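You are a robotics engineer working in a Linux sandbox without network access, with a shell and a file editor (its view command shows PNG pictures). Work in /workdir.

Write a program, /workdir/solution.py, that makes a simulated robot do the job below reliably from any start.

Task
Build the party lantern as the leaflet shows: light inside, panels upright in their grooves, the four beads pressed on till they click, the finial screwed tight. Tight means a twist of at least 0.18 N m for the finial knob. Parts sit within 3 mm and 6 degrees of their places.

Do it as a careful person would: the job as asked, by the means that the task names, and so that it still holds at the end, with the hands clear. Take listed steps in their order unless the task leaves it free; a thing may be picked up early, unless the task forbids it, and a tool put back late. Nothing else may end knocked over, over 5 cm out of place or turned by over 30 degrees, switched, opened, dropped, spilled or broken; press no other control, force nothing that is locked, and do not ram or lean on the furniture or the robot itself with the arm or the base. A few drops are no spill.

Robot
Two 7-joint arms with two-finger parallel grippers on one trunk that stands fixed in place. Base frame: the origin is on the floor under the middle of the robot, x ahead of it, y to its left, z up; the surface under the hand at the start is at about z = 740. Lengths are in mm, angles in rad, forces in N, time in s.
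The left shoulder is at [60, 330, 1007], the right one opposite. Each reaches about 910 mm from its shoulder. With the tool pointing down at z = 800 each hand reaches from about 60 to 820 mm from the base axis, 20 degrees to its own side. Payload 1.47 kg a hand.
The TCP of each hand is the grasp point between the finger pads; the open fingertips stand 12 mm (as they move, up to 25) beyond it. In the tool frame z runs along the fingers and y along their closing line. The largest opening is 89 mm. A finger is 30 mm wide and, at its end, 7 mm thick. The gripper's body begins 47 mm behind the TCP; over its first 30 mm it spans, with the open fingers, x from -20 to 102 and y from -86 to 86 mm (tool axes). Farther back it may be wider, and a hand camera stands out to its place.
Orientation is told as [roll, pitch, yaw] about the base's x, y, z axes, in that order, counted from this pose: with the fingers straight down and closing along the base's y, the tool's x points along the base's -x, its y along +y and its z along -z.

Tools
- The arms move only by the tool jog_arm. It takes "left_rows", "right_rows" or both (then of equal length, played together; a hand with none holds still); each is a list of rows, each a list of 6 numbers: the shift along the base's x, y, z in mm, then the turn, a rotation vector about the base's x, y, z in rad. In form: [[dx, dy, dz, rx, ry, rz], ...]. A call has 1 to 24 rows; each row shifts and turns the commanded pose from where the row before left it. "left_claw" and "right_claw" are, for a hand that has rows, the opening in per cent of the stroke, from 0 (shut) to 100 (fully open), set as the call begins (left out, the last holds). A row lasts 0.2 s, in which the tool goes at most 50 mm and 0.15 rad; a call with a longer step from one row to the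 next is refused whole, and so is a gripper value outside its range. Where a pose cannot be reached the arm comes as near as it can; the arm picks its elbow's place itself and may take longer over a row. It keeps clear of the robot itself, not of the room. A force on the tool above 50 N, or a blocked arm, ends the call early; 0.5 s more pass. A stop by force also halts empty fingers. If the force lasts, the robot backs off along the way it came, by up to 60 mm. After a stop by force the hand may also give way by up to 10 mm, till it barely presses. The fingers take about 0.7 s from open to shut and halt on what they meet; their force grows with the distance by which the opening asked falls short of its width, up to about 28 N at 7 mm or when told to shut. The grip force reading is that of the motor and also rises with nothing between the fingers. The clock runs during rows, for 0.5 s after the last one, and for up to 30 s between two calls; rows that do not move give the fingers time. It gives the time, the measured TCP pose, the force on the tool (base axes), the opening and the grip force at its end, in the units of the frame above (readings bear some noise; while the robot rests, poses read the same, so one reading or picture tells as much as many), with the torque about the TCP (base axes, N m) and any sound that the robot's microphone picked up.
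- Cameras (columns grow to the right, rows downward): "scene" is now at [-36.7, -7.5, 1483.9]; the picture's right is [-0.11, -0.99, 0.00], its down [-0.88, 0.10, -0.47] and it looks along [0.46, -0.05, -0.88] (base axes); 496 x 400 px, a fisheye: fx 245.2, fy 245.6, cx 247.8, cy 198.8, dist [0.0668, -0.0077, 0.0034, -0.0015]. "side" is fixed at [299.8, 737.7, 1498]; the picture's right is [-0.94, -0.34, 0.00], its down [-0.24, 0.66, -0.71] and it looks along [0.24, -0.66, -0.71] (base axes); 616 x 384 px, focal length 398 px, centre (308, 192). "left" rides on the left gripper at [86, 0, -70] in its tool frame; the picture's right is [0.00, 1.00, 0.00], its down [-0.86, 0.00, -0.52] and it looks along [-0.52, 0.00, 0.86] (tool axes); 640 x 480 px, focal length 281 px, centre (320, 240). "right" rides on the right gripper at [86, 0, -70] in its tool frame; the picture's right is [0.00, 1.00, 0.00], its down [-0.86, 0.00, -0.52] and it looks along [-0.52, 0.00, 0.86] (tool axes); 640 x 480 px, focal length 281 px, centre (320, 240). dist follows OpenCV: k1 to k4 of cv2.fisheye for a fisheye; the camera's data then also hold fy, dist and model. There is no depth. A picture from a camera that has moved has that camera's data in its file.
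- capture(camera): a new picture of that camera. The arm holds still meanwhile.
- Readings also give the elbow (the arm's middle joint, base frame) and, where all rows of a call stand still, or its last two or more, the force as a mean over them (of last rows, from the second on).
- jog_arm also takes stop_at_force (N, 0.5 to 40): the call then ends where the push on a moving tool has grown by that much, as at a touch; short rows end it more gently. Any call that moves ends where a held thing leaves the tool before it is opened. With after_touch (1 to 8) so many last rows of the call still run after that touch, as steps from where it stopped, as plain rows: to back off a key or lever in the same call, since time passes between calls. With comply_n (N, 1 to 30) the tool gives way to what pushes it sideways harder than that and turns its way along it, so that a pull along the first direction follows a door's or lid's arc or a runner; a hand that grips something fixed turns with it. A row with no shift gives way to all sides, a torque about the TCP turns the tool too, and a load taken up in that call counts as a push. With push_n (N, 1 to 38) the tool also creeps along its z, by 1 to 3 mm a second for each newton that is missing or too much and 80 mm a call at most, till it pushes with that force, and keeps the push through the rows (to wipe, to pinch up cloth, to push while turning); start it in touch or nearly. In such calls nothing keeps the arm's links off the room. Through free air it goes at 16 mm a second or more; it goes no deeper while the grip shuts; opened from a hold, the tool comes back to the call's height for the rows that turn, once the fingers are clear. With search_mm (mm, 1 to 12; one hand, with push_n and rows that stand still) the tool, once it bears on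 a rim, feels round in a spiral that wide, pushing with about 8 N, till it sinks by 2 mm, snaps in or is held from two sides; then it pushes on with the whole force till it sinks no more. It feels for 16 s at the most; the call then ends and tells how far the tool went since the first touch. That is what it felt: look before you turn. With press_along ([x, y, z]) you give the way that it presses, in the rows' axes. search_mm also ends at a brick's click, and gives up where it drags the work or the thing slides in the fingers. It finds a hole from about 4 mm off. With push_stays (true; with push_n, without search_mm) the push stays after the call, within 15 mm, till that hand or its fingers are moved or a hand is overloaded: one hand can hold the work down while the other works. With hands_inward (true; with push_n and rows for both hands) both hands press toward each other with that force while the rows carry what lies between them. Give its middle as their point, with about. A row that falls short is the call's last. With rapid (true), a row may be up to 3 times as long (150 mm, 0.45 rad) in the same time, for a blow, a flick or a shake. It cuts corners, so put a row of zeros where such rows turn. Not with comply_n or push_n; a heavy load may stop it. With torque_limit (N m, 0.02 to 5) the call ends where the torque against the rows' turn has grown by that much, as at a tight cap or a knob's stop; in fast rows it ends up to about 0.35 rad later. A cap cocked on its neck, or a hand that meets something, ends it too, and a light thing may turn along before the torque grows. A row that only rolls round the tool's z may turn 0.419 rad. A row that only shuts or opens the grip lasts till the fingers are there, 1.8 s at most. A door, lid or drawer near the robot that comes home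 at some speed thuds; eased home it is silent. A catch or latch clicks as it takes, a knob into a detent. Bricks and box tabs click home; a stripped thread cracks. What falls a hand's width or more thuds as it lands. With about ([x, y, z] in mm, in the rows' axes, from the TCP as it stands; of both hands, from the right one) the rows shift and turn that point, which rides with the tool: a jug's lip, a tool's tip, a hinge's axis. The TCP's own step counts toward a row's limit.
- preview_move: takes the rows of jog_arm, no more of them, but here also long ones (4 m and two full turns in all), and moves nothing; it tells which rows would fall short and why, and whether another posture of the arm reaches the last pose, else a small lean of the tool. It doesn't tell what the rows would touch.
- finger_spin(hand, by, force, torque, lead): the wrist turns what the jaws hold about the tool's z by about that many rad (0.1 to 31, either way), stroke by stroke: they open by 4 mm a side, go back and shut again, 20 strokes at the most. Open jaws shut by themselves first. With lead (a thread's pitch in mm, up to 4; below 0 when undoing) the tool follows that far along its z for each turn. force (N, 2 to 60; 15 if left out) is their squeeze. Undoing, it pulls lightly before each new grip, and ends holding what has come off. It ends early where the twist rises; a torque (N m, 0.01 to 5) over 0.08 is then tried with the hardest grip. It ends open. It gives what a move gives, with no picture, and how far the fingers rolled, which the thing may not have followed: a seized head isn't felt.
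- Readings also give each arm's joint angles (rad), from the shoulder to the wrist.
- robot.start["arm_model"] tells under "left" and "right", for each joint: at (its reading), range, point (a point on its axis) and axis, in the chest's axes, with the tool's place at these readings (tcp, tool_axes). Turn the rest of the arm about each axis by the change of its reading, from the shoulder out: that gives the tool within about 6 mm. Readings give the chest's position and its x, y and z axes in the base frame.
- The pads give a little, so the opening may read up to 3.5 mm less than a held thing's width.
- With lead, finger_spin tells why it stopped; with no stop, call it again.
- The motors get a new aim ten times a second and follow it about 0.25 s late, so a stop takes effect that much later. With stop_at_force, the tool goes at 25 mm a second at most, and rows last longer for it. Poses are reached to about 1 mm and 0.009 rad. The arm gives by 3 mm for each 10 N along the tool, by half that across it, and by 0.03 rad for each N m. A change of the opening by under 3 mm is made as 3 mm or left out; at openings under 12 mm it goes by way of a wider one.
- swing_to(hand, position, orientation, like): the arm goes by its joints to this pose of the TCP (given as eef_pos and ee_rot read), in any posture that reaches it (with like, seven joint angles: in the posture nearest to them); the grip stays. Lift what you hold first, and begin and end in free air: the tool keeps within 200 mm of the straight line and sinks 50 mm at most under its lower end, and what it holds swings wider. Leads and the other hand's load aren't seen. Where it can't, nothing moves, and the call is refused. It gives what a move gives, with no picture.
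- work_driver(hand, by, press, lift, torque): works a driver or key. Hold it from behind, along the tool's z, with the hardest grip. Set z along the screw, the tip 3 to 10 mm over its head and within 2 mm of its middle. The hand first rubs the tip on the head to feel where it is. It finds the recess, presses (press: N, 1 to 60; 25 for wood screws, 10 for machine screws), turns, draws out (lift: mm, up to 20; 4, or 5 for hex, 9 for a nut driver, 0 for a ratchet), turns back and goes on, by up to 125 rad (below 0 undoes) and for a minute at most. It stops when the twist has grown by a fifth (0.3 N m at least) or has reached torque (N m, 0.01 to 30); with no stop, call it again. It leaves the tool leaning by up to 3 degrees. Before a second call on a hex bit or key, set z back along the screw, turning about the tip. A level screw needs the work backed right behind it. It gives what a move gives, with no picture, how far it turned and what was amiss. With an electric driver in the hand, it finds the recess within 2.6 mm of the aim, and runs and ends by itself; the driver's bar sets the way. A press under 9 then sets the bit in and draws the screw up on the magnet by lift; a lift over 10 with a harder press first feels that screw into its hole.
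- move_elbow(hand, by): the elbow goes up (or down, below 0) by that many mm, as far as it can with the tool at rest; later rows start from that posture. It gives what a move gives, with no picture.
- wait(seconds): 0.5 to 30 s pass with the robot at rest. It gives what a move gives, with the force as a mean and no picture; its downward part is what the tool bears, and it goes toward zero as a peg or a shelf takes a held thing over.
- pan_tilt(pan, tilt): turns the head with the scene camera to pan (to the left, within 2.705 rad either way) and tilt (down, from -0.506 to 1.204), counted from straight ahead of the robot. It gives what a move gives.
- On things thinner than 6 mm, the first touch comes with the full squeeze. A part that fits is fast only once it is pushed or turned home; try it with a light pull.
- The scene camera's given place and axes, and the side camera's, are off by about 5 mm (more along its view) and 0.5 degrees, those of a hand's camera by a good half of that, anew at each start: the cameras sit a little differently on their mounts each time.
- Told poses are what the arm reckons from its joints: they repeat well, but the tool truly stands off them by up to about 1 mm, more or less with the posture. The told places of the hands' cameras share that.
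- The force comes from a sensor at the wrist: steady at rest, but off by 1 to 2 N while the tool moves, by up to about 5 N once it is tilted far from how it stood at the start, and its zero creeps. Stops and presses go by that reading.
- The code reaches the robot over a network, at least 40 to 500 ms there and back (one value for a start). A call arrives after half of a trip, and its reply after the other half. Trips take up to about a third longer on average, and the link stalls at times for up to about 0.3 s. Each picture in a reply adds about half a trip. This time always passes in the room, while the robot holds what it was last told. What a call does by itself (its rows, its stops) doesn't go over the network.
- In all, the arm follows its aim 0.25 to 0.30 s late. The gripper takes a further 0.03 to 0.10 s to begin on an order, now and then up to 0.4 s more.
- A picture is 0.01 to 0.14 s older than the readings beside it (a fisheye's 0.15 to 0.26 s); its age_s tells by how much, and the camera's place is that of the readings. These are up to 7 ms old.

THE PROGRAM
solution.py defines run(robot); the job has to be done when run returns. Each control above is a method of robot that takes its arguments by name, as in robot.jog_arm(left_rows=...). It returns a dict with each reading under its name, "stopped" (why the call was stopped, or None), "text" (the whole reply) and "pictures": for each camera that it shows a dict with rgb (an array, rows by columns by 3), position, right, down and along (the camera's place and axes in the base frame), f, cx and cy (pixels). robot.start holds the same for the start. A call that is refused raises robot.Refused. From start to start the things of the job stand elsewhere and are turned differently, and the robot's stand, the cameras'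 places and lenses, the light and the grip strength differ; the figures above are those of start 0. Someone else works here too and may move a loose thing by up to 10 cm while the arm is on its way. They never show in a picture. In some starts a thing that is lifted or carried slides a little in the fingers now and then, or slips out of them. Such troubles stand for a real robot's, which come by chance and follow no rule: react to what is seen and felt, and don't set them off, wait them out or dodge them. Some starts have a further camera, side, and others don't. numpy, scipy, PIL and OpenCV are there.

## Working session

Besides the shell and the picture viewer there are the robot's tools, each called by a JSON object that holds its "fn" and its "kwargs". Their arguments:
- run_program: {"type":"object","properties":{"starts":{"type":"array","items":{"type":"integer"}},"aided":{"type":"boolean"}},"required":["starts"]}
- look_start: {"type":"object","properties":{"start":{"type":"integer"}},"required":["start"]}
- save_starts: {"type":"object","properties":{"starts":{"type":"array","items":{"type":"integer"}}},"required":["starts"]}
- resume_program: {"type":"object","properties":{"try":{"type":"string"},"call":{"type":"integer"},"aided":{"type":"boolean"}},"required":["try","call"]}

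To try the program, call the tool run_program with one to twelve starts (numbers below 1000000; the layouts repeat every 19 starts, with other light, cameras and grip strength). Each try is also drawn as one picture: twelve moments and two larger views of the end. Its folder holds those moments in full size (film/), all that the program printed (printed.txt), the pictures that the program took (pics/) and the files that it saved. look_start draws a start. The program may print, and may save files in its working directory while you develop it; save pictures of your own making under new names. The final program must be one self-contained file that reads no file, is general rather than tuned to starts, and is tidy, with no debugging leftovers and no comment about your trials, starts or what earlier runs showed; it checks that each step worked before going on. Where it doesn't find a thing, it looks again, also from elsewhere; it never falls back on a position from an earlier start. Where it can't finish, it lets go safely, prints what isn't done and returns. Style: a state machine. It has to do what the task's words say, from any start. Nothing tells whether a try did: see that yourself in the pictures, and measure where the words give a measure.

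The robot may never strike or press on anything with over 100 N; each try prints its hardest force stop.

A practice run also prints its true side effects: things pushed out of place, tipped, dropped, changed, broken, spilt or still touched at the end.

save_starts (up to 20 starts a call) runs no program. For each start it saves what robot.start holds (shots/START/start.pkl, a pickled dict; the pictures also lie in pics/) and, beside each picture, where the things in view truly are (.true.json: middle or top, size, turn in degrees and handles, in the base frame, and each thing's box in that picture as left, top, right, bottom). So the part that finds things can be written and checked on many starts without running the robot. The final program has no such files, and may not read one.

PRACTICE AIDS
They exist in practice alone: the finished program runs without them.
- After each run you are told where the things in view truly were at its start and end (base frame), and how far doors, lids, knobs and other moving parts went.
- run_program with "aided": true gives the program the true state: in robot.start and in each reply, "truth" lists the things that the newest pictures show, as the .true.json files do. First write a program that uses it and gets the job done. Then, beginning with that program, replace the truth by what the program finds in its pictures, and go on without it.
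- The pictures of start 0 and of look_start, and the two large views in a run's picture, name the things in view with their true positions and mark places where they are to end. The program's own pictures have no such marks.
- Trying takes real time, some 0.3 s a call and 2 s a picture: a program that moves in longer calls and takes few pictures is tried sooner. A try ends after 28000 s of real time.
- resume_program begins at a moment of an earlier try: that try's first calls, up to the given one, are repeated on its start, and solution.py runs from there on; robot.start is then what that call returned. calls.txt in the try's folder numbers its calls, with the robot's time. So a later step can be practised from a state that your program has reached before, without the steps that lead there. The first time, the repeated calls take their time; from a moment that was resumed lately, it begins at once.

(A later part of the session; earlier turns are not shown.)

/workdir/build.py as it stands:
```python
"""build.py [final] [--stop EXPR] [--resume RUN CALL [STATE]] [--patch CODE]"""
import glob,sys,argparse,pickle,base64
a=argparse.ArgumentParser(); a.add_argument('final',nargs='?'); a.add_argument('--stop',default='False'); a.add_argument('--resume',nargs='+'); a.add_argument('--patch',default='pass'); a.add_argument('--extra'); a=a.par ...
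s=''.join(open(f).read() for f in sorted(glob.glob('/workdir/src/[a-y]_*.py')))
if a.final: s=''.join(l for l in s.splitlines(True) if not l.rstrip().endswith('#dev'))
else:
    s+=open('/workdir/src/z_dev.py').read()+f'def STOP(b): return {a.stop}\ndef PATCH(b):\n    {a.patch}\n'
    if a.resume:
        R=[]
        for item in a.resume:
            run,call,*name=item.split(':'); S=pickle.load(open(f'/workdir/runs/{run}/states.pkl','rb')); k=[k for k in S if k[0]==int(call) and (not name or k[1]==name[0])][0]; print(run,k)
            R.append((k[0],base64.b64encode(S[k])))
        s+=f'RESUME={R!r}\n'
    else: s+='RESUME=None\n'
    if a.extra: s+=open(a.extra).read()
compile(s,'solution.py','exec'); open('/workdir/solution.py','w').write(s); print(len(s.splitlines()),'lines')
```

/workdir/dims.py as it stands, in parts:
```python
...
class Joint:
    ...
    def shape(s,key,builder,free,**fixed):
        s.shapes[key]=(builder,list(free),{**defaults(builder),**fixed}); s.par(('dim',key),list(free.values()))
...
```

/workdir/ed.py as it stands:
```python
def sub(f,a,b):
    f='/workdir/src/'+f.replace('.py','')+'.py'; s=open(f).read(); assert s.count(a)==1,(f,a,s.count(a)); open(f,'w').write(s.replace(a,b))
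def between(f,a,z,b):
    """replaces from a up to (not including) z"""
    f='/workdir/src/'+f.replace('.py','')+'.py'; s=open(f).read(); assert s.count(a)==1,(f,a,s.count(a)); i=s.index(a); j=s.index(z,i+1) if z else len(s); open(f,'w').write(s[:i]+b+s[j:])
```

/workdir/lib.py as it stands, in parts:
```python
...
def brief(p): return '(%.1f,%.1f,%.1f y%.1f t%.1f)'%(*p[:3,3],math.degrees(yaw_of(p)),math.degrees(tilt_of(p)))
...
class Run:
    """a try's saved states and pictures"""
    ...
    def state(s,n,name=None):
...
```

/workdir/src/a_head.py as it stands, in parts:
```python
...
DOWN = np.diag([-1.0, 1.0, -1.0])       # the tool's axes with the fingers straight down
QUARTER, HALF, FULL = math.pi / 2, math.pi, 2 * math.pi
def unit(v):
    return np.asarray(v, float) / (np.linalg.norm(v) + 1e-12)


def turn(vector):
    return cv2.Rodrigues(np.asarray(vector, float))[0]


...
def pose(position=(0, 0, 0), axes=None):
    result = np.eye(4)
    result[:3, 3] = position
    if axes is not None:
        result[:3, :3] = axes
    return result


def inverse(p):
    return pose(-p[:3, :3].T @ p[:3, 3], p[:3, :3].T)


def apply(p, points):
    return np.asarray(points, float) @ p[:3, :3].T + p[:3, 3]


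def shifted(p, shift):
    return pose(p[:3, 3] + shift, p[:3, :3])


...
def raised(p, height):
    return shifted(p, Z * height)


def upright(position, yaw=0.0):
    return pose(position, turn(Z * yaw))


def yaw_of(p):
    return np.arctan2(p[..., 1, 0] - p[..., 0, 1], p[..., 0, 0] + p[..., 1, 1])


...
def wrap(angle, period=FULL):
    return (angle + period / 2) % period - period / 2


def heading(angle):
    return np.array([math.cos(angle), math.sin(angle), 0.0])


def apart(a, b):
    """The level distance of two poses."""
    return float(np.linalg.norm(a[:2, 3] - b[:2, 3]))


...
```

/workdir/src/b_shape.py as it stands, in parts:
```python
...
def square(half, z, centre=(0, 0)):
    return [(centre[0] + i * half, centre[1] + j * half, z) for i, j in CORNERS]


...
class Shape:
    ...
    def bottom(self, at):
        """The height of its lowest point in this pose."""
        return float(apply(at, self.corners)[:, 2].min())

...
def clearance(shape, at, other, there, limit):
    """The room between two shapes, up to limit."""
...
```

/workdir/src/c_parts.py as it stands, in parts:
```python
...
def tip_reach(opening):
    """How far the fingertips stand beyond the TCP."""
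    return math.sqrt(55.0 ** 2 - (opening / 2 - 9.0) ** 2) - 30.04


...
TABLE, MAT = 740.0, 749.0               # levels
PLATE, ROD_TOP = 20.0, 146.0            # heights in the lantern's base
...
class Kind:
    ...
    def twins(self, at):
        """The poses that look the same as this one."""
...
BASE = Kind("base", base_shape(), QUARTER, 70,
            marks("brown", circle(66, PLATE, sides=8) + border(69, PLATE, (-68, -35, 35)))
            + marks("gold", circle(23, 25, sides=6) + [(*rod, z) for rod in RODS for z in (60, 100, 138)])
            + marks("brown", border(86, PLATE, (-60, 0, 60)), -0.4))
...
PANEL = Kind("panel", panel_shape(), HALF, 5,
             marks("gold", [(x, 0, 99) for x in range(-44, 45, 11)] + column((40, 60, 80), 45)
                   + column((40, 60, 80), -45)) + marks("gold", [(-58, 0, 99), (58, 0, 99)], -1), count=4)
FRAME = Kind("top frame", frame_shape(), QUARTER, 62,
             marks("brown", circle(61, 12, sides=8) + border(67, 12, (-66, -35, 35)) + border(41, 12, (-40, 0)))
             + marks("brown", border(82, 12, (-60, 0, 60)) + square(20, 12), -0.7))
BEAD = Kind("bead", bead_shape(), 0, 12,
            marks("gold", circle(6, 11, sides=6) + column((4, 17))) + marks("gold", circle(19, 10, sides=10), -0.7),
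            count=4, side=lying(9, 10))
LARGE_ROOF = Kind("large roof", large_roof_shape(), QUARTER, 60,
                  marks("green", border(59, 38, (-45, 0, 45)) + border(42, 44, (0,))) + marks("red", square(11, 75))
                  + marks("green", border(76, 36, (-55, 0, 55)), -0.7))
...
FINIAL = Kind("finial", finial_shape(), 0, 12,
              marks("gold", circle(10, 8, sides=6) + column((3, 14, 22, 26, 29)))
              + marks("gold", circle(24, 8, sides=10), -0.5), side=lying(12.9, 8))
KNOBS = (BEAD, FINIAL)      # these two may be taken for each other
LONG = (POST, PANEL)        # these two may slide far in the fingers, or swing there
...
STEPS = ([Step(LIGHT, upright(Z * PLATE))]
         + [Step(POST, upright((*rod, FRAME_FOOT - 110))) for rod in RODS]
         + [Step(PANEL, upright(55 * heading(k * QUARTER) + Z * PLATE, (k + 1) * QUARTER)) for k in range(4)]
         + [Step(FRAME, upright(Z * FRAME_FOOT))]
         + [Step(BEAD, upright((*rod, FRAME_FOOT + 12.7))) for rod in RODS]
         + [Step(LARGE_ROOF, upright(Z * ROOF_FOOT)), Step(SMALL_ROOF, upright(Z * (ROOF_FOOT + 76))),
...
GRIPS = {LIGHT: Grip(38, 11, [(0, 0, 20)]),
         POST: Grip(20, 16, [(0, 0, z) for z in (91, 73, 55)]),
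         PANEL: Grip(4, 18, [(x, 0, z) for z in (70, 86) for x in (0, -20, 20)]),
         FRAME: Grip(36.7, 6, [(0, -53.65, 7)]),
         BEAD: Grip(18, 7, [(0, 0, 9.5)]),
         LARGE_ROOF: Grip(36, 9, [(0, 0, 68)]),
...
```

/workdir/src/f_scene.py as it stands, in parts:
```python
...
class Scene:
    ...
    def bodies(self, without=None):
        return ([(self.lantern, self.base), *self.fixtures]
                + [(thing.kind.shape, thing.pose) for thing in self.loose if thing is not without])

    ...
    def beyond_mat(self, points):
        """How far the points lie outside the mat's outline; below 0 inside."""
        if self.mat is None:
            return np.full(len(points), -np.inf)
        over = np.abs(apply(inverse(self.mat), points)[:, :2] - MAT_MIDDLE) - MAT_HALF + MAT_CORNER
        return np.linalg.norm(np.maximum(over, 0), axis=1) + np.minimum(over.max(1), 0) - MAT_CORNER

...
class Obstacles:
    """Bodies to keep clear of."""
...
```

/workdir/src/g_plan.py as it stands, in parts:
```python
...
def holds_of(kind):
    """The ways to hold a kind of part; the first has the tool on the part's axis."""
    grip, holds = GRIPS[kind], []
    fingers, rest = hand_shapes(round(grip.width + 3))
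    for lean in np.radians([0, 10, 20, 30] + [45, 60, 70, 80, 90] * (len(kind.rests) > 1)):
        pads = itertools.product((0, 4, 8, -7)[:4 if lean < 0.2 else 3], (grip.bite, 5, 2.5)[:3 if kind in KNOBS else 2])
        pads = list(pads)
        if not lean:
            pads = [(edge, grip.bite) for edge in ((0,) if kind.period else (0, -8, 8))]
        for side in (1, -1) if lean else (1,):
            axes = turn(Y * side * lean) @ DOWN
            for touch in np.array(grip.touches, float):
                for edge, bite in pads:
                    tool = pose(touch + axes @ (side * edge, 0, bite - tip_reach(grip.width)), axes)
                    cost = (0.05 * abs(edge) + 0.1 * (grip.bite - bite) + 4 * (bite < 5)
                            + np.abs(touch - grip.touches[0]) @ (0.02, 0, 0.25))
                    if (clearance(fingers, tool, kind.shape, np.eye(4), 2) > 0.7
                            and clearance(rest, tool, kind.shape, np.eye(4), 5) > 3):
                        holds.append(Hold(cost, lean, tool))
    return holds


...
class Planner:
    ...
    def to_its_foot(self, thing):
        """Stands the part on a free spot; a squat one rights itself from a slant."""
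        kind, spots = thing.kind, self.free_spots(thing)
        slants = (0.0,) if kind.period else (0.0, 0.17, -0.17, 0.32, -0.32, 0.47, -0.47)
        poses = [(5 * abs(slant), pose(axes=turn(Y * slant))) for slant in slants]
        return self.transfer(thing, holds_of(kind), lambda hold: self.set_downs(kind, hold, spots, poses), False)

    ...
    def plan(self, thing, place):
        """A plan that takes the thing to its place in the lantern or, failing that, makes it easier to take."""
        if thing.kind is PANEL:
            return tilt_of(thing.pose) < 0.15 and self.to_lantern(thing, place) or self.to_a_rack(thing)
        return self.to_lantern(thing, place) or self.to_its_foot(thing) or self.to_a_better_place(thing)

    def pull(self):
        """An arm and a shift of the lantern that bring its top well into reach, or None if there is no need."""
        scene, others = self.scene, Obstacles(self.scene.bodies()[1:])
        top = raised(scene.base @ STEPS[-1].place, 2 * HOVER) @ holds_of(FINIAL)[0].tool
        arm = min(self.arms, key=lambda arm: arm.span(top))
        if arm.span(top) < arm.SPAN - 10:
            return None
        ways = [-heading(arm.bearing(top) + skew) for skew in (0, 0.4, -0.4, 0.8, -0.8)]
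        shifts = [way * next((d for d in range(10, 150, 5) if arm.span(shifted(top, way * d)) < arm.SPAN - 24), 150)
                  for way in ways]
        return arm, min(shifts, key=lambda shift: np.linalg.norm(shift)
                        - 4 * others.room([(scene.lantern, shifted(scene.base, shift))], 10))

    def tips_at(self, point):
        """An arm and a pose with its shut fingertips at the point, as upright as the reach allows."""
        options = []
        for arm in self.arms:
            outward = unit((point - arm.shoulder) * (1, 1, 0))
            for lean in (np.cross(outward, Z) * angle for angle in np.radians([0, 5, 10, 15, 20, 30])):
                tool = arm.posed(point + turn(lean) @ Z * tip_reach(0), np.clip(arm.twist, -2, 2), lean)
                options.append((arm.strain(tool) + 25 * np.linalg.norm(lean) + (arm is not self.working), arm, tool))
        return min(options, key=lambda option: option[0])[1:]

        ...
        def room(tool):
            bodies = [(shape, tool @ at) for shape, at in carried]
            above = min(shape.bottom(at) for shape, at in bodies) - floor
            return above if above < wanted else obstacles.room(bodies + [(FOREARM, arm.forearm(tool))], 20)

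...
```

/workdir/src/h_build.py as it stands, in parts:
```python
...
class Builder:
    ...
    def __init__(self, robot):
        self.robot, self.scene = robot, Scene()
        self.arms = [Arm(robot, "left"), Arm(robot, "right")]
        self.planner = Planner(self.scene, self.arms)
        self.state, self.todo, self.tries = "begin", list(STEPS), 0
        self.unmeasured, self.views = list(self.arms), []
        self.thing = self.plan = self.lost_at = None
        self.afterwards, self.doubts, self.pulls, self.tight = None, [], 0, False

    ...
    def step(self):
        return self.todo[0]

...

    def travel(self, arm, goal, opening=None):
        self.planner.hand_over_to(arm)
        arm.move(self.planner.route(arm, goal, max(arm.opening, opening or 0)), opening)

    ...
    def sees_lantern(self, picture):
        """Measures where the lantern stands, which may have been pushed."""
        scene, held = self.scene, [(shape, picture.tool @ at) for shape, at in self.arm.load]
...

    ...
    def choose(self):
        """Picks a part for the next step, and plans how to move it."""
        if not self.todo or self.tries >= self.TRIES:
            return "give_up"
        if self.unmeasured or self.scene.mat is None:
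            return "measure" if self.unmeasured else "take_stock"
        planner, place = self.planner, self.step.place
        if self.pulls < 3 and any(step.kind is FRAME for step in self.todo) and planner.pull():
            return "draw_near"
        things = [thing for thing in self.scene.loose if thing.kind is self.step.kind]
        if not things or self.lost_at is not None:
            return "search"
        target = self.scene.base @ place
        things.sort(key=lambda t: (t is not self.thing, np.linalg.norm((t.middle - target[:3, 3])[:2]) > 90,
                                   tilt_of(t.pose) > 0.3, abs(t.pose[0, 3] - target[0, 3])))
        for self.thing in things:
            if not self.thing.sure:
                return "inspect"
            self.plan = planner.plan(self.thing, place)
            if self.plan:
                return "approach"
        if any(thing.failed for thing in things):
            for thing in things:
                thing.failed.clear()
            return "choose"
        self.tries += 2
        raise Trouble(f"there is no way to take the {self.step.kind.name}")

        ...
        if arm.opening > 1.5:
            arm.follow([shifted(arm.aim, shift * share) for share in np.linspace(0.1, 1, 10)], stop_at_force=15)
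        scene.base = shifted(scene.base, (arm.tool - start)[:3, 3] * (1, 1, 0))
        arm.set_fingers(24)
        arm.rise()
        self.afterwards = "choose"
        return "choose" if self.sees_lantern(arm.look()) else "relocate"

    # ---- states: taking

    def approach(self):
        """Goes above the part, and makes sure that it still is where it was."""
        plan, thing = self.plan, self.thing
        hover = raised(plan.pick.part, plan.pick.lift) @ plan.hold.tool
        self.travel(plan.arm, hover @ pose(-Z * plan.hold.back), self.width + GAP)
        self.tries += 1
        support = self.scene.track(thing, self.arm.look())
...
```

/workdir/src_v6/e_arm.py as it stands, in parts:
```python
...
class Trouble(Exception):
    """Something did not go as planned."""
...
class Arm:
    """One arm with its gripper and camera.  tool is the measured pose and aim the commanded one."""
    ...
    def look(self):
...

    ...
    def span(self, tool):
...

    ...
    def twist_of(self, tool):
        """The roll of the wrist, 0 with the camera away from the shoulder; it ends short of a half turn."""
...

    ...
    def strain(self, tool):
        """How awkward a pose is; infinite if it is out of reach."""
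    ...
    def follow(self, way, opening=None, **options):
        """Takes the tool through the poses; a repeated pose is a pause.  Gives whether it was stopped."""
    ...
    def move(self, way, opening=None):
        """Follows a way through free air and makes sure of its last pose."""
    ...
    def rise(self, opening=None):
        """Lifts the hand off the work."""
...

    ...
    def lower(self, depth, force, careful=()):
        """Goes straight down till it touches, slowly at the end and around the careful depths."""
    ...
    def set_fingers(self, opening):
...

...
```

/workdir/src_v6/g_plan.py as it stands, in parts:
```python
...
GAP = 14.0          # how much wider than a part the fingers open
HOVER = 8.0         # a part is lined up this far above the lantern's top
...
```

```bash
cd /workdir && ls runs/019_start57 | head -20; grep -l "== draw_near" runs/*/log.txt | tr '\n' ' '; echo; for f in $(grep -l "== draw_near" runs/*/log.txt | tail -3); do echo $f; grep -A14 "== draw_near" $f | grep -E "stop_at_force=15|lantern" | cut -c1-170; done
```

```text
calls.txt
film
film.png
log.txt
pics
printed.txt
solution.py
states.pkl
runs/017_start48/log.txt runs/019_start67/log.txt 
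runs/017_start48/log.txt
     lantern (639.0,-0.5,748.4 y0.0 t0.1) 0.91 561
30 jog_arm right_rows=[-26.1 -14.8 0 0 0 0]x10 stop_at_force=15 -> t93.5 [559.3 -68.5 900.3] [-0.004 -0.004 2.0] F[1.9 2.0 0.1] T[-0.03 -0.06 0.02] o4.8 j7 1.08,0.46,-0.7
     lantern (617.6,-18.6,748.3 y-3.8 t0.1) 0.90 600
runs/019_start67/log.txt
     lantern (641.8,1.1,749.1 y0.1 t0.2) 0.87 552
32 jog_arm left_rows=[-26.1 14.8 0 0 0 0]x10 stop_at_force=15 -> t97.8 [558.7 70.1 900.1] [0.002 0.002 -2.1] F[2.4 -1.7 0.3] T[-0.01 0.03 -0.01] o4.8 j7 0.50,0.37,-0.02,1
     lantern (617.3,18.4,749.0 y2.4 t0.2) 0.88 556
```

```bash
cd /workdir && cat > t28.py <<'EOF'
from lib import *
import lib,sys
class Fake:
    def preview_move(s,**k): return {'text':'ok'}
lib.note=lambda *a:None
run,call,kind,lo,hi,n=sys.argv[1],int(sys.argv[2]),{'bead':BEAD,'finial':FINIAL}[sys.argv[3]],float(sys.argv[4]),float(sys.argv[5]),int(sys.argv[6])
r=Run(run); b=r.state(call,'choose'); pl=b.planner; pl.hand_over_to=lambda a:None
for arm in b.arms: arm.robot=Fake()
th=[t for t in b.scene.loose if t.kind is kind][0]
rng=np.random.default_rng(1); res=[]
for i,gap in enumerate(np.linspace(lo,hi,n)):
    side=rng.integers(4); yaw=rng.uniform(0,6.3); rest=int(i%4>0); at=upright((0,rng.uniform(-70,70),0),yaw)@kind.rests[rest][0]
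    at=shifted(at,X*(75+gap-apply(at,kind.shape.corners)[:,0].min()))
    th.pose=upright((*b.scene.base[:2,3],MAT),yaw_of(b.scene.base)+side*QUARTER)@at
    t=time.time(); p=pl.plan(th,b.step.place); print(kind.name,side,rest,round(math.degrees(wrap(yaw,FULL))),round(gap,1),'%.1fs'%(time.time()-t),p and (p.seats,'%.2f %.1f %.1f'%(p.hold.lean,p.hold.cost,p.pick.cost)),flush=True)
EOF
grep "== choose" runs/019_start61/log.txt | tail -4
python3 t28.py 019_start57 383 bead 8 40 20 > /tmp/a.txt & c=$(grep "== choose" runs/019_start61/log.txt | grep finial | head -1 | awk '{print $4}'); python3 t28.py 019_start61 $c finial 0 30 16 > /tmp/b.txt; wait; cat /tmp/a.txt /tmp/b.txt
```

```text
== choose call 437 clock 788 real 4291 cpu 102 finial 1 tries 2
== choose call 456 clock 822 real 4446 cpu 106 finial 1 tries 3
== choose call 460 clock 830 real 4474 cpu 109 finial 1 tries 3
== choose call 486 clock 1010 real 6058 cpu 110  0 tries 0
bead 1 0 -17 8.0 12.7s (False, '1.05 0.6 0.0')
bead 2 1 -18 9.7 12.1s (False, '1.22 5.2 1.6')
bead 3 1 -61 11.4 11.9s (False, '1.22 4.7 9.6')
bead 1 1 -162 13.1 11.2s None
bead 3 0 -166 14.7 5.9s (True, '0.35 4.5 0.0')
bead 3 1 -75 16.4 12.1s (False, '1.22 4.5 6.4')
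bead 0 1 48 18.1 15.4s None
bead 1 1 73 19.8 10.1s (False, '1.22 4.7 6.4')
bead 0 0 101 21.5 19.3s None
bead 3 1 -6 23.2 8.4s (False, '1.22 4.7 0.0')
bead 0 1 -165 24.8 15.7s None
bead 2 1 58 26.5 6.7s (False, '1.40 0.4 0.0')
bead 1 0 42 28.2 4.8s (True, '0.17 0.6 0.0')
bead 2 1 -80 29.9 12.5s (False, '1.22 5.2 6.4')
bead 3 1 14 31.6 7.2s (False, '1.40 0.4 0.0')
bead 3 1 166 33.3 12.8s None
bead 1 0 -52 34.9 4.7s (True, '0.17 0.6 0.0')
bead 2 1 94 36.6 10.2s (False, '1.40 0.4 6.4')
bead 2 1 -176 38.3 12.0s (False, '1.57 4.5 7.7')
bead 2 1 53 40.0 5.3s (False, '1.40 0.4 0.0')
finial 1 0 -17 0.0 13.9s None
finial 2 1 -18 2.0 10.8s (False, '0.79 4.5 1.6')
finial 3 1 -61 4.0 10.5s None
finial 1 1 -162 6.0 23.4s None
finial 3 0 -166 8.0 12.5s (False, '0.52 0.5 0.0')
finial 3 1 -75 10.0 10.4s None
finial 0 1 48 12.0 8.4s (False, '1.22 1.1 3.2')
finial 1 1 73 14.0 9.3s None
finial 0 0 101 16.0 12.5s (False, '0.35 0.8 0.0')
finial 3 1 -6 18.0 3.8s (False, '1.22 0.7 0.0')
finial 0 1 -165 20.0 27.0s None
finial 2 1 58 22.0 4.6s (False, '1.22 0.7 0.0')
finial 1 0 42 24.0 12.9s (False, '0.35 0.2 0.0')
finial 2 1 -80 26.0 23.8s None
finial 3 1 14 28.0 3.8s (False, '1.22 0.7 0.0')
finial 3 1 166 30.0 11.6s (False, '1.57 0.7 4.5')
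```

```bash
cd /workdir && cat ed.py && python3 - <<'EOF'
from ed import *
sub('g_plan','''    for lean in np.radians([0, 10, 20, 30] + [45, 60, 70, 80, 90] * (len(kind.rests) > 1)):
        pads = itertools.product((0, 4, 8, -7)[:4 if lean < 0.2 else 3], (grip.bite, 5, 2.5)[:3 if kind in KNOBS else 2])
        pads = list(pads)
''','''    bites = [grip.bite, 5] + [2.5] * (kind in KNOBS)
    for lean in np.radians([0, 10, 20, 30] + [45, 60, 70, 80, 90] * (len(kind.rests) > 1) + [100, 112] * (kind in KNOBS)):
        pads = [(edge, bite) for edge in (0, 4, 8, -7)[:4 if lean < 0.2 else 3] for bite in bites]
''')
sub('g_plan','''                    tool = pose(touch + axes @ (side * edge, 0, bite - tip_reach(grip.width)), axes)
''','''                    across = edge * side * (-1 if lean > 1.6 else 1)
                    tool = pose(touch + axes @ (across, 0, bite - tip_reach(grip.width)), axes)
''')
between('g_plan','    def pull(self):','    def tips_at(self','''    def overreach(self, shift=0.0):
        """How far the lantern's top is beyond easy reach, after this shift."""
        top = raised(shifted(self.scene.base, shift) @ STEPS[-1].place, 2 * HOVER) @ holds_of(FINIAL)[0].tool
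        return min(arm.span(top) for arm in self.arms) - Arm.SPAN + 10

    def lantern_shift(self, thing=None):
        """A short shift of the lantern on the mat that brings it into reach, or clear of the thing."""
        scene, others = self.scene, Obstacles(self.scene.bodies(thing)[1:])

        def cost(shift):
            at = shifted(scene.base, shift)
            gain = clearance(BASE.shape, at, thing.kind.shape, thing.pose, 46) if thing else 0.0
            amiss = [self.overreach(shift) + 14 * (not thing), scene.beyond_mat(apply(at, square(62, 0))).max(),
                     5 - others.room([(BASE.shape, at)], 5)]
            return np.linalg.norm(shift) - 2 * gain + 10 * np.maximum(amiss, 0).sum()

        lengths = (0, 25, 35, 45) if thing else range(15, 150, 10)
        return min((length * heading(k * FULL / 16) for length in lengths for k in range(16)), key=cost)

    def handle(self, shift):
        """An arm, a tool pose and a width to draw the lantern by: on its frame or, before that is on, a rod."""
        base = self.scene.base
        frames = [twin for kind, place in self.scene.built if kind is FRAME for twin in kind.twins(base @ place)]
        tools = [frame @ holds_of(FRAME)[0].tool @ upright((0, 0, 0), roll) for frame in frames for roll in (0, HALF)]
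        tools = tools or [base @ pose((*rod, ROD_TOP - 19 + tip_reach(5)), turn(Z * k * QUARTER) @ DOWN)
                          for rod in RODS for k in range(4)]
        arm, tool = min(itertools.product(self.arms, tools),
                        key=lambda way: way[0].strain(raised(way[1], 45)) - 0.1 * way[1][:3, 3] @ unit(shift))
        return arm, tool, GRIPS[FRAME].width if frames else 5.0

''')
between('h_build','        if self.pulls < 3 and any(step.kind is FRAME','        things = [thing for','''        if self.may_draw() and planner.overreach() > 0:
            self.shift = planner.lantern_shift()
            return "draw_lantern"
''')
between('h_build','''        self.tries += 2
        raise Trouble(f"there is no way to take''','    # ---- states: taking','''        return "make_room"

    def make_room(self):
        """Moves what keeps the hand from a fallen part: the lantern, or another loose part."""
        scene, planner, thing = self.scene, self.planner, self.thing
        self.tries += 2

        def gap(shape, at):
            return clearance(shape, at, thing.kind.shape, thing.pose, 45)

        if thing.kind is not PANEL and thing.kind.shape.bottom(thing.pose) < MAT + 5:
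            others = [other for other in scene.loose if other is not thing and other.kind not in LONG]
            for other in sorted(others, key=lambda other: gap(other.kind.shape, other.pose)):
                if gap(other.kind.shape, other.pose) < min(45, gap(BASE.shape, scene.base)):
                    self.thing, self.plan = other, planner.to_its_foot(other)
                    if self.plan:
                        return "approach"
            self.shift = planner.lantern_shift(thing)
            if self.may_draw() and self.shift.any():
                return "draw_lantern"
        raise Trouble(f"there is no way to take the {thing.kind.name}")

    def draw_lantern(self):
        """Slides the lantern a little way over the mat."""
        scene, before = self.scene, self.scene.base
        self.pulls, self.afterwards = self.pulls + 1, "choose"
        arm, tool, width = self.planner.handle(self.shift)
        self.travel(arm, raised(tool, 45), width + GAP + 4)
        if not self.sees_lantern(arm.look()) or apart(scene.base, before) > 10:
            return "relocate"
        arm.move([raised(scene.base @ inverse(before) @ tool, 45)])
        if arm.lower(45, 6):
            raise Trouble("the fingers met something on the lantern")
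        arm.set_fingers(0)
        start = arm.tool
        if arm.opening > 1.5:
            arm.follow([shifted(arm.aim, self.shift * share) for share in np.linspace(0.1, 1, 10)], stop_at_force=15)
        scene.base = shifted(scene.base, (arm.tool - start)[:3, 3] * (1, 1, 0))
        arm.set_fingers(width + GAP + 4)
        arm.rise()
        return "choose" if self.sees_lantern(arm.look()) else "relocate"

''')
sub('h_build','''    def travel(self, arm, goal''','''    def may_draw(self):
        """Whether the lantern still offers a hold to slide it by."""
        return self.pulls < 4 and any(step.kind is LARGE_ROOF for step in self.todo)

    def travel(self, arm, goal''')
sub('h_build','self.thing = self.plan = self.lost_at = None','self.thing = self.plan = self.lost_at = self.shift = None')
EOF
python3 build.py && cat > t29.py <<'EOF'
from lib import *
import lib,sys
class Fake:
    def preview_move(s,**k): return {'text':'ok'}
lib.note=lambda *a:None
for run,call in (('019_start67',None),('017_start48',None)):
    r=Run(run); L=[l.split() for l in open(f'runs/{run}/log.txt') if l.startswith('== draw_near')][0]
    b=r.state(int(L[3]),'draw_near'); pl=b.planner; t=time.time(); s=pl.lantern_shift(); a,tool,w=pl.handle(s)
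    print(run,pl.overreach(),s.round(1),pl.overreach(s),a.side,brief(tool),w,a.twist_of(tool),time.time()-t)
r=Run('019_start57'); b=r.state(383,'choose'); pl=b.planner; pl.hand_over_to=lambda a:None
for arm in b.arms: arm.robot=Fake()
th=[t for t in b.scene.loose if t.kind is BEAD][0]; kind=BEAD; base=b.scene.base.copy()
rng=np.random.default_rng(1)
for i,gap in enumerate(np.linspace(0,30,16)):
    b.scene.base=base
    if i:
        side=rng.integers(4); yaw=rng.uniform(0,6.3); rest=int(i%4>0); at=upright((0,rng.uniform(-70,70),0),yaw)@kind.rests[rest][0]
        at=shifted(at,X*(75+gap-apply(at,kind.shape.corners)[:,0].min()))
        th.pose=upright((*b.scene.base[:2,3],MAT),yaw_of(b.scene.base)+side*QUARTER)@at
    else: side=rest=yaw=0
    p=pl.plan(th,b.step.place); s=None
    if not p:
        s=pl.lantern_shift(th); a,tool,w=pl.handle(s); b.scene.base=shifted(base,s); p=pl.plan(th,b.step.place); s=(s.round(),a.side,brief(tool))
    print(side,rest,round(math.degrees(wrap(yaw,FULL))),round(gap,1),s,p and (p.seats,'%.2f %.1f %.1f'%(p.hold.lean,p.hold.cost,p.pick.cost)),flush=True)
EOF
python3 t29.py
```

```text
def sub(f,a,b):
    f='/workdir/src/'+f.replace('.py','')+'.py'; s=open(f).read(); assert s.count(a)==1,(f,a,s.count(a)); open(f,'w').write(s.replace(a,b))
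def between(f,a,z,b):
    """replaces from a up to (not including) z"""
    f='/workdir/src/'+f.replace('.py','')+'.py'; s=open(f).read(); assert s.count(a)==1,(f,a,s.count(a)); i=s.index(a); j=s.index(z,i+1) if z else len(s); open(f,'w').write(s[:i]+b+s[j:])
2425 lines
019_start67 11.893586981660519 [-24.7  24.7   0. ] -18.768534380780352 left (586.1,56.0,900.1 y176.3 t179.9) 5.0 0.47995167845994535 0.24160552024841309
017_start48 11.113007307892985 [-24.7  24.7   0. ] -19.189371002905204 left (584.2,54.4,899.5 y-86.3 t180.0) 5.0 0.4845898081844391 0.13753080368041992
0 0 0 0.0 (array([ -0., -45.,   0.]), 'left', '(545.4,87.7,896.1 y37.7 t180.0)') (False, '1.40 0.4 0.0')
1 1 -17 2.0 (array([-17., -42.,   0.]), 'left', '(545.4,87.7,896.1 y37.7 t180.0)') (False, '1.40 0.4 0.0')
2 1 -18 4.0 (array([45.,  0.,  0.]), 'left', '(597.3,143.0,896.0 y127.7 t180.0)') (False, '1.40 0.9 0.0')
3 1 -61 6.0 (array([ 0., 45.,  0.]), 'left', '(542.1,195.0,896.0 y37.7 t180.0)') (False, '1.57 0.4 0.0')
1 0 -162 8.0 None (False, '0.79 4.7 0.0')
3 1 -166 10.0 None (False, '1.95 4.5 0.0')
3 1 -75 12.0 None (False, '1.22 4.7 12.6')
0 1 48 14.0 (array([-45.,   0.,   0.]), 'left', '(490.1,139.7,896.0 y127.7 t180.0)') (False, '1.40 0.4 0.0')
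1 0 73 16.0 None (True, '0.52 0.6 0.0')
0 1 101 18.0 (array([-25.,   0.,   0.]), 'left', '(490.1,139.7,896.0 y127.7 t180.0)') (False, '1.57 4.7 1.3')
3 1 -6 20.0 None (False, '1.22 4.7 0.0')
0 1 -165 22.0 (array([-25.,   0.,   0.]), 'left', '(490.1,139.7,896.0 y127.7 t180.0)') (False, '1.57 4.7 4.5')
2 0 58 24.0 None (True, '0.17 0.6 0.0')
1 1 42 26.0 None (False, '1.22 4.5 1.6')
2 1 -80 28.0 None (False, '1.22 5.2 6.4')
3 1 14 30.0 None (False, '1.40 0.4 0.0')
```

```bash
cd /workdir && for r in 019_start73:150:175 018_start14:225:250 018_start0:200:220 018_start9:210:225 019_start57:360:386; do IFS=: read a lo hi <<< $r; echo $a; grep "^==" runs/$a/log.txt | awk -v lo=$lo -v hi=$hi '$4>=lo && $4<=hi {printf "%s:%s(%s) ", $2,$4,$8}'; echo; done
python3 build.py --resume 019_start73:165:choose 018_start14:241 018_start0:211 018_start9:217 019_start57:383:choose --patch "b.shift=None; b.pulls=getattr(b,'pulls',0); b.n0=len(b.todo); b.tries=2" --stop "len(b.todo)<b.n0"
```

```text
019_start73
check:150(1511) tick_off:151(1513) choose:151(1513) approach:153(1516) grasp:155(1525) carry:162(1571) recover:163(1590) choose:165(1602) search:165(1602) choose:169(1620) approach:171(1625) grasp:173(1632) 
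018_start14
check:226(1753) tick_off:227(1754) choose:227(1754) approach:229(1756) grasp:231(1768) carry:238(1799) recover:239(1806) choose:241(1812) search:241(1812) choose:243(1817) approach:245(1825) choose:247(1828) search:247(1828) 
018_start0
carry:206(1524) recover:209(1546) choose:211(1552) search:211(1552) choose:215(1571) approach:217(1574) grasp:219(1582) 
018_start9
enter:211(1839) seat:214(1928) recover:215(1944) check:217(1951) choose:220(1962) approach:222(1965) grasp:224(1973) 
019_start57
line_up:360(3276) seat:361(3279) click:362(3318) press_home:366(3388) check:376(3494) tick_off:377(3496) choose:377(3496) recover:377(3501) choose:379(3523) inspect:379(3523) choose:383(3550) recover:383(3556) choose:385(3590) inspect:385(3590) 
019_start73 (165, 'choose')
018_start14 (241, 'choose')
018_start0 (211, 'choose')
018_start9 (217, 'check')
019_start57 (383, 'choose')
2425 lines
```

{"fn": "resume_program", "kwargs": {"try": "019_start73", "call": 165}}

```text
start 73: the program ran to its end; ended at 370 s after 29 calls; force stops 0; side effects: none; picture: runs/020_start73/film.png
truly, at the start (base frame, mm): lantern base middle [580.0, 83.0, 822.0], turned -92.0 degrees; battery light middle [397.0, -210.0, 772.0], turned 148.0 degrees; lantern post middle [455.0, 242.0, 804.0], turned -92.0 degrees; lantern post middle [515.0, 240.0, 804.0], turned -92.0 degrees; lantern post middle [575.0, 238.0, 804.0], turned -92.0 degrees; lantern post middle [635.0, 236.0, 804.0], turned -92.0 degrees; blossom panel middle [458.0, 372.0, 799.0], turned -92.0 degrees; blossom panel middle [518.0, 370.0, 799.0], turned -92.0 degrees; blossom panel middle [578.0, 368.0, 799.0], turned -92.0 degrees; blossom panel middle [638.0, 366.0, 799.0],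 turned -92.0 degrees; top frame middle [612.0, -103.0, 755.0], turned -92.0 degrees; large roof middle [447.0, -108.0, 804.0], turned -92.0 degrees; small roof middle [643.0, -309.0, 761.0], turned 152.0 degrees; corner bead middle [439.0, -13.0, 759.0], turned 122.0 degrees; corner bead middle [398.0, 82.0, 759.0], turned 63.0 degrees; corner bead middle [495.0, 189.0, 759.0], turned -43.0 degrees
truly, at the end (base frame, mm): lantern base middle [580.0, 83.0, 822.0], turned -92.0 degrees; battery light middle [581.0, 84.0, 792.0], turned -139.0 degrees; lantern post middle [634.0, 27.0, 816.0], turned -92.0 degrees; lantern post middle [527.0, 139.0, 816.0], turned -2.0 degrees; lantern post middle [524.0, 30.0, 816.0], turned 178.0 degrees; lantern post middle [637.0, 136.0, 816.0], turned -2.0 degrees; blossom panel middle [459.0, 372.0, 799.0], turned -92.0 degrees; blossom panel middle [581.0, 138.0, 828.0], turned -2.0 degrees; blossom panel middle [594.0, 186.0, 765.0], turned -144.0 degrees; blossom panel middle [636.0, 81.0, 819.0], turned -92.0 degrees; top frame middle [612.0, -103.0, 755.0], turned -92.0 degrees; large roof middle [446.0, -108.0, 804.0], turned -92.0 degrees; small roof middle [643.0, -309.0, 761.0], turned 153.0 degrees; corner bead middle [438.0, -13.0, 759.0], turned 123.0 degrees; corner bead middle [398.0, 82.0, 759.0], turned 63.0 degrees; corner bead middle [494.0, 189.0, 759.0], turned -42.0 degrees
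stopped for development
```

```bash
cd /workdir && python3 lg.py 020_start73 -w 200 | head -90
```

```text
# 020_start73
== choose call 165 clock 0 real 0 cpu 2 panel 11 tries 2
== search call 165 clock 0 real 0 cpu 2 panel 11 tries 2
166 L[32.5 5.0 -123.7 -0.003 -0.003 0.002]x5 c100.00 -> t318.9 [613.0 168.2 944.1] [-0.004 -0.002 -3.0] F[0.1 -0.2 0] T[0.02 0.03 0.03] o88.5
 found panel (562.2,226.1,754.8 y-150.2 t79.4) 0.98
== choose call 167 clock 319 real 7 cpu 2 panel 11 tries 2
== inspect call 167 clock 319 real 7 cpu 2 panel 11 tries 2
168 L[11.3 23.2 0 0 -0 0.022]x2 c100.00 -> t320.8 [624.2 192.2 944.1] [-0.004 -0.002 -3.0] F[-0.2 -0.3 -0.1] T[0.03 -0.03 0.04] o88.5
170 L[-28.1 -38.2 0 0 0 -1.6]x14 c100.00 -> t324.6 [595.4 154.8 944.4] [-0.004 -0.004 1.7] F[0.1 -0.2 -0.2] T[-0.01 0.02 0.04] o88.5
 inspected panel (562.3,226.2,754.8 y-150.0 t79.4) 0.98 0.92 headroom -2.55
== choose call 171 clock 325 real 25 cpu 3 panel 11 tries 2
 plan panel left 1.82 lean 0.00 0.00 (518.4,371.0,825.5 y88.8 t0.0) (581.9,137.3,843.9 y178.5 t0.1) ok
== approach call 173 clock 325 real 36 cpu 6 panel 11 tries 2
174 L[-78.5 216.5 -48.6 0 -0 -0.147]x8 c20.22 -> t331.1 [516.5 371.2 895.1] [0.002 0 1.6] F[0.2 -0.2 -0.2] T[0 0.03 0.02] o18.5
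 track panel (519.2,369.8,748.9 y88.3 t0.0) 0.83 203 moved 1.45
== reach call 175 clock 331 real 45 cpu 6 panel 11 tries 3
176 L[0.828 -1.2 -0 0 0 -0.009]x1 -> t332.4 [518.2 369.7 895.3] [0.002 0 1.5] F[0 -0.5 -0.3] T[0.05 0.01 0.02] o18.5
177 L[0 0 -69.8 0 0 0]x5 saf=6 -> t336.3 [517.5 369.5 825.8] [0.002 0 1.5] F[0.1 -0.3 -0.3] T[0.02 0.03 0.04] o18.5
 track panel (519.5,369.8,748.4 y87.9 t0.0) 0.81 264 moved 0.32
== grasp call 178 clock 336 real 59 cpu 6 panel 11 tries 3
179 L[0 0 0 0 0 0]x1 c0.00 -> t338.2 [518.0 369.4 826.1] [-0.002 -0.002 1.5] F[1.1 -0.5 0] T[0.05 -0.01 0.01] o3.6
180 L[0 0 28.0 0 0 0]x2 saf=20 -> t340.0 [517.3 369.4 854.4] [-0.002 -0.002 1.5] F[0 -0.3 -0.2] T[0.03 0.02 0.02] o3.6
181 L[0.279 -0.009 41.8 0 -0.001 -0.007]x1 -> t341.0 [517.9 369.7 894.6] [0.002 0 1.5] F[0.2 -0.1 -0.2] T[0 0.05 0.02] o3.6
 held (-1.0,0.0,79.2 y0.2 t0.1) 0.81 0.34 270
== carry call 182 clock 341 real 97 cpu 6 panel 11 tries 3
183 L[63.4 -232.4 120.3 -0 0 1.6]x18 -> t345.6 [581.9 136.8 1015.2] [0 -0.002 3.1] F[0.3 -0.2 -0.5] T[0.02 0.07 0.04] o3.6
184 L[0 0 -35.0 -0 -0 0]x1 saf=6 -> t347.8 [581.4 136.6 980.7] [0 -0.002 3.1] F[0.3 -0.4 -0.2] T[0.04 0.05 0.02] o3.6
== line_up call 184 clock 348 real 129 cpu 6 panel 11 tries 3
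 held (-1.2,-0.0,79.5 y0.0 t0.3) 0.70 0.41 271
 slid (-1.1,0.0,82.1 y0.0 t1.2) 0.73 0.68 277
 lantern (579.9,82.7,747.6 y-1.6 t0.2) 0.81 940
 error [1.7 0.122 2.8 1.0 19.0 0.719]
186 L[3.2 0 2.8 -0 0.019 -0]x1 -> t349.9 [585.1 137.0 983.1] [-0.002 -0.023 3.1] F[0.2 -0.1 -0.4] T[-0.01 0.03 0.03] o3.6
187 L[-0.668 0 0 -0 0 -0]x1 -> t350.9 [584.9 136.9 983.1] [-0.002 -0.021 3.1] F[0.1 -0.2 -0.3] T[-0.01 0.02 0.03] o3.6
188 L[-0.632 0 0 -0 0 -0]x1 -> t351.8 [583.9 136.4 982.9] [-0.002 -0.021 3.1] F[0 -0.3 -0.5] T[0.01 0.01 0.03] o3.6
 settled [0.368 0.308 0.597 -2.1 -0.41 -0.303]
== enter call 188 clock 352 real 150 cpu 7 panel 11 tries 3
189 L[0 0 -24.0 0 0 0]x24 saf=3 -> t357.4 [584.3 136.8 959.6] [-0.002 -0.021 3.1] F[0.1 -0.2 -0.5] T[0.01 0.02 0.03] o3.6
190 L[0 0 -20.0 0 0 0]x20 saf=3 -> t362.1 [583.7 136.7 938.9] [-0.002 -0.023 3.1] F[0 -0.4 -0.4] T[0.03 0 0.01] o3.6
 crept [0 0] 89.41 [0 -0.4 -0.4] [0.03 0 0.01]
== seat call 190 clock 362 real 198 cpu 7 panel 11 tries 3
191 L[0 0 -91.9 0 0 0]x6 saf=6 -> t366.9 [583.3 136.7 852.8] [-0.002 -0.021 3.1] F[-0.5 -0.1 -0.3] T[0.01 -0.01 0.03] o3.6 STOP stopped in row 6 (left hand): the force on the tool changed by as much
 lowered 3.30 [-0.5 -0.1 -0.3]
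== release call 191 clock 367 real 251 cpu 7 panel 11 tries 3
192 L[0 0 0 0 0 0]x1 c20.22 -> t368.0 [583.9 137.0 852.6] [-0.002 -0.021 3.1] F[0 -0.2 -0.4] T[0.01 0.01 0.03] o17.9
193 L[0 0 55.0 0 0 0]x2 -> t369.1 [583.0 137.3 907.9] [-0.002 -0.021 3.1] F[0 -0.2 -0.5] T[0 0.02 0.02] o17.9
== check call 193 clock 369 real 264 cpu 7 panel 11 tries 3
 lantern (580.2,82.8,747.3 y-1.8 t0.2) 0.83 1159
 checked (0.1,0.0,2.6 y0.1 t0.4) 0.95 155
== tick_off call 194 clock 369 real 265 cpu 7 panel 11 tries 3
== choose call 194 clock 369 real 265 cpu 7 panel 10 tries 0
```

View /workdir/runs/020_start73/film.png

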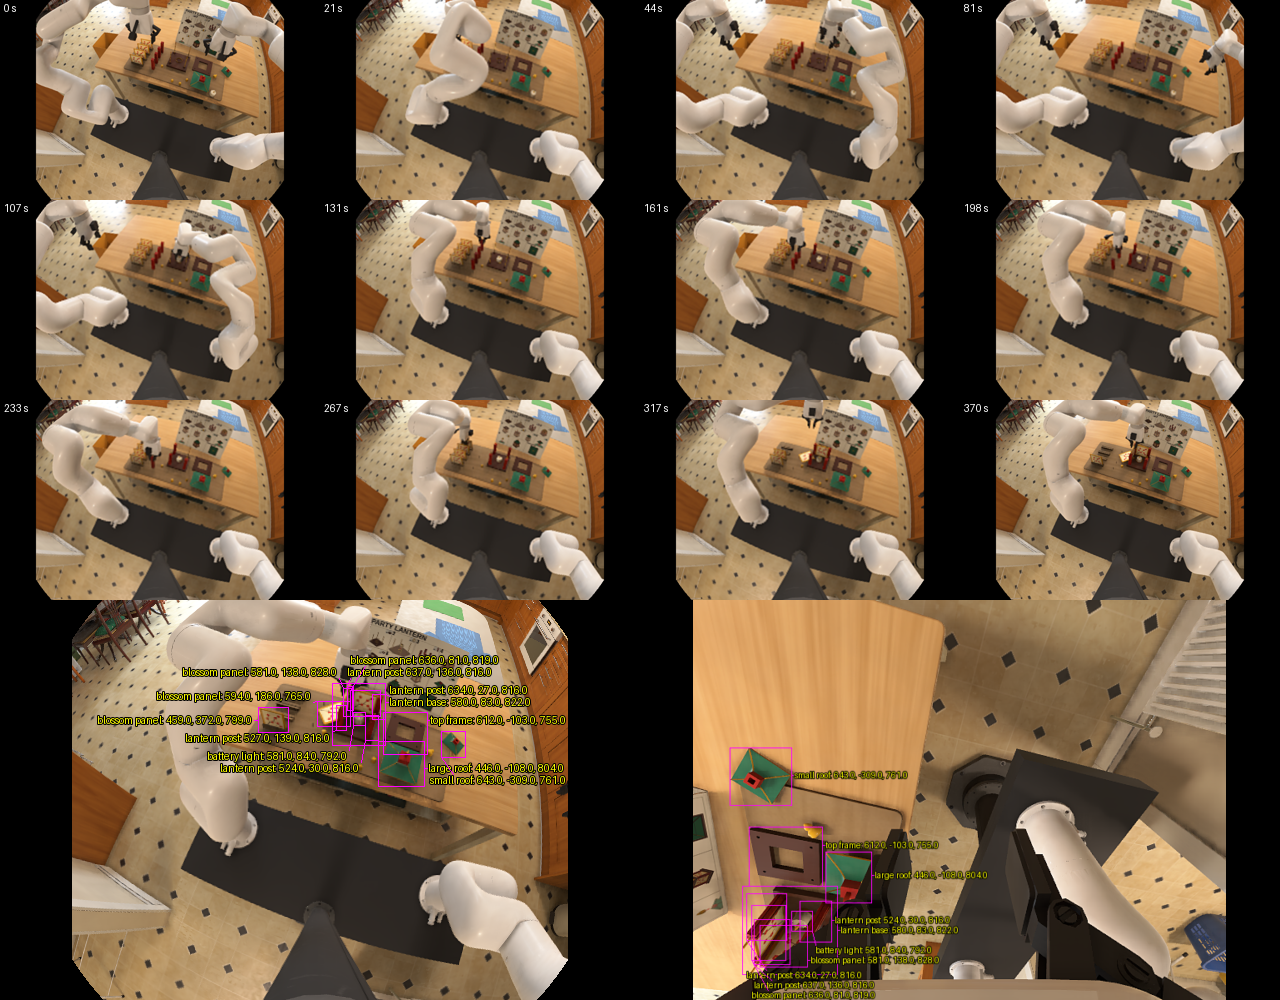

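```bash
cd /workdir && cat t26.py | head -50; sed -n 1,200p lib.py | cut -c1-200 | head -70; ls runs/020_start73/pics | tail -5
```

```text
from lib import *
import lib
class Fake:
    def preview_move(s,**k): return {'text':'ok'}
lib.note=lambda *a: print('   ',*[brief(x) if isinstance(x,np.ndarray) and x.shape==(4,4) else round(x,2) if isinstance(x,float) else x for x in a]) if a[0]!='candidate' or '-v' in sys.argv else None
t=time.time(); print(len(pinches()),time.time()-t)
ims=[]
for name,a,z in (('018_start0',210,216),('018_start14',242,248),('018_start9',217,221),('019_start73',166,170)):
    r=Run(name); b=r.state(a); sc=b.scene; ps=r.pics(a,z)
    while not sc.missing(PANEL): sc.loose.remove([x for x in sc.loose if x.kind is PANEL][-1])
    t=time.time(); n=len(sc.loose); sc.find([PANEL],ps,sc.spots(ps[0].tool[:3,3],260)); print(name,[p.n for p in ps],'%.1fs'%(time.time()-t))
    for th in sc.loose[n:]:
        pl=b.planner; pl.hand_over_to=lambda a:None
        for arm in b.arms: arm.robot=Fake()
        t=time.time(); p=pl.plan(th,b.step.place); print('  planned in %.1f'%(time.time()-t), p and (apply(p.hold.tool,Z*tip_reach(4)).round(),np.degrees(gap_between(p.hold.squaring,np.eye(4))[1]).round(),p.pick.lift,brief(p.put.part)))
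        for q in ps[:2]:
            im=draw(q,[(PANEL.shape,th.pose,sc.bodies(th))],crop=[0,0,640,480],scale=1)
            if p:
                im=np.ascontiguousarray(im[::-1,::-1])
                for sh in hand_shapes(18):
                    for u in project(q,apply(p.pick.part@p.hold.tool,sh.wire)): cv2.circle(im,tuple(int(v) for v in np.clip(u,-1e4,1e4)),1,(0,0,255),-1)
                im=np.ascontiguousarray(im[::-1,::-1])
            ims.append(im)
mont(ims,'v/a.png',4,0.75)
"""development: loads the sources as one module"""
import glob as _g, pickle, json, time, sys
for _f in sorted(_g.glob('/workdir/src/[a-y]_*.py')): exec(compile(open(_f).read(),_f,'exec'))
note=lambda *a:None
np.set_printoptions(suppress=True,linewidth=200,precision=2)
from mont import mont
def told_camera(p): 
    u,_,v=np.linalg.svd(np.c_[p['right'],p['down'],p['along']]); return pose(p['position'],u@v)
def told_tool(d,h): return pose(d[h+'_eef_pos'],Rotation.from_euler('xyz',d[h+'_ee_rot']).as_matrix()@DOWN)
def load_log(path):
    L=pickle.load(open(path,'rb')); out=[]; M={}
    for n,h,p,d in L: M.setdefault(h,[]).append(inverse(told_tool(d,h))@told_camera(p))
    M={h:pose(np.mean([m[:3,3] for m in ms],0),Rotation.from_matrix([m[:3,:3] for m in ms]).mean().as_matrix()) for h,ms in M.items()}
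    for n,h,p,d in L:
        q=Picture(p,told_camera(p)@inverse(M[h]),M[h],d[h+'_opening']); q.name=n; q.side=h; q.d=d; out.append(q)
    return out
def truth(s):
    T={}
    for t in json.load(open(f'/workdir/shots/{s%19}/pics/000_scene.true.json'))['things']: T.setdefault(t['name'],[]).append(t)
    return T
def project(pic,pts): return pic.pixels(apply(inverse(pic.camera),np.atleast_2d(pts)))
def brief(p): return '(%.1f,%.1f,%.1f y%.1f t%.1f)'%(*p[:3,3],math.degrees(yaw_of(p)),math.degrees(tilt_of(p)))
def draw(pic,items,scale=3,crop=None,gamma=0.7,size=None,text=None):
    """items: (shape,pose[,others])"""
    ms=[Match(pic,it[0],it[1],(list(it[2]) if len(it)>2 else [])+([] if it[0] is FINGER else pic.hand()),2) for it in items]
    if crop is None:
        u=np.vstack([project(pic,apply(it[1],it[0].corners)) for it in items]); lo=np.maximum(u.min(0)-15,0); hi=np.minimum(u.max(0)+15,pic.size)
        if (hi-lo).min()<5: lo,hi=np.zeros(2),pic.size
        crop=[int(lo[0]),int(lo[1]),int(hi[0]),int(hi[1])]
    im=pic.rgb[crop[1]:crop[3],crop[0]:crop[2]]
    if size: scale=size/max(im.shape[:2])
    im=cv2.resize((255*(im/255)**gamma).astype('u1'),None,fx=scale,fy=scale,interpolation=cv2.INTER_CUBIC)
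    for m in ms:
        for f,n,o,w in zip(m.found,m.normals,m.off,m.weights):
            q=((f-o*n-crop[:2]+.5)*scale-.5)*8
            cv2.circle(im,(int(q[0]),int(q[1])),9 if scale>1.5 else 5,(0,255,255) if abs(o)<1 and w>.15 else (255,0,255),-1,cv2.LINE_AA,3)
    im=np.ascontiguousarray(im[::-1,::-1])
    if text: cv2.putText(im,text,(2,12),0,.45,(255,255,0),1)
    return im
import re as _re, io as _io
from PIL import Image as _Im
class Run:
    """a try's saved states and pictures"""
    def __init__(s,name):
        s.dir=_g.glob(f'/workdir/runs/*{name}')[0]; s.S=pickle.load(open(s.dir+'/states.pkl','rb')); s.open={}; o={'left':88.7,'right':88.7}
        for l in open(s.dir+'/log.txt'):
            m=_re.match(r'(\d+) (?:jog_arm |finger_spin hand=)(left|right).* o([\d.]+) j7',l)
            if m: o[m[2]]=float(m[3])
            m=_re.match(r'(\d+) capture camera=(left|right)',l)
            if m: s.open[int(m[1])]=(m[2],o[m[2]])
    def state(s,n,name=None):
        k=[k for k in s.S if k[0]<=n and (name is None or k[1]==name)][-1]
        K={k.name:k for k in (BASE,LIGHT,POST,PANEL,FRAME,BEAD,LARGE_ROOF,SMALL_ROOF,FINIAL,STORE,LEAFLET)}
        SH={'s:'+n:k.shape for n,k in K.items()}; SH.update({'h:'+k.name:v for k,v in HOLDERS.items()})
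        class U(pickle.Unpickler):
            def persistent_load(u,i): return globals()[i[2:]] if i[:2]=='c:' else K[i[2:]] if i[:2]=='k:' else SH.get(i)
        b=U(_io.BytesIO(s.S[k])).load(); built,b.scene.built,b.scene.lantern=b.scene.built,[],BASE.shape
        b.scene.built=built[:-1]
        for a in b.arms: a.__dict__.setdefault('wound',False); a.__dict__.setdefault('offset',np.zeros(3))
        if built: b.scene.add_to_lantern(built[-1])
        return b
    def pic(s,n,b=None,raw=False):
        side,op=s.open[n]; b=b or s.state(10**6); arm=[a for a in b.arms if a.side==side][0]
        f=sorted((f for f in _g.glob(f'{s.dir}/pics/*.png') if '/000_' not in f),key=lambda f:int(f.split('/')[-1].split('_')[0]))[list(s.open).index(n)-len(s.open)]; assert side in f; shot=json.load(
        arm.opening=op; p=arm.picture(shot); p.side=side; p.n=n
        if s.dir.split('/')[-1]<'012' and not raw: p.mount=s.mount(side)
        return p
    def mount(s,side):
        """old runs: measured anew"""
        import os
212_left.png
215_left.json
215_left.png
225_left.json
225_left.png
```

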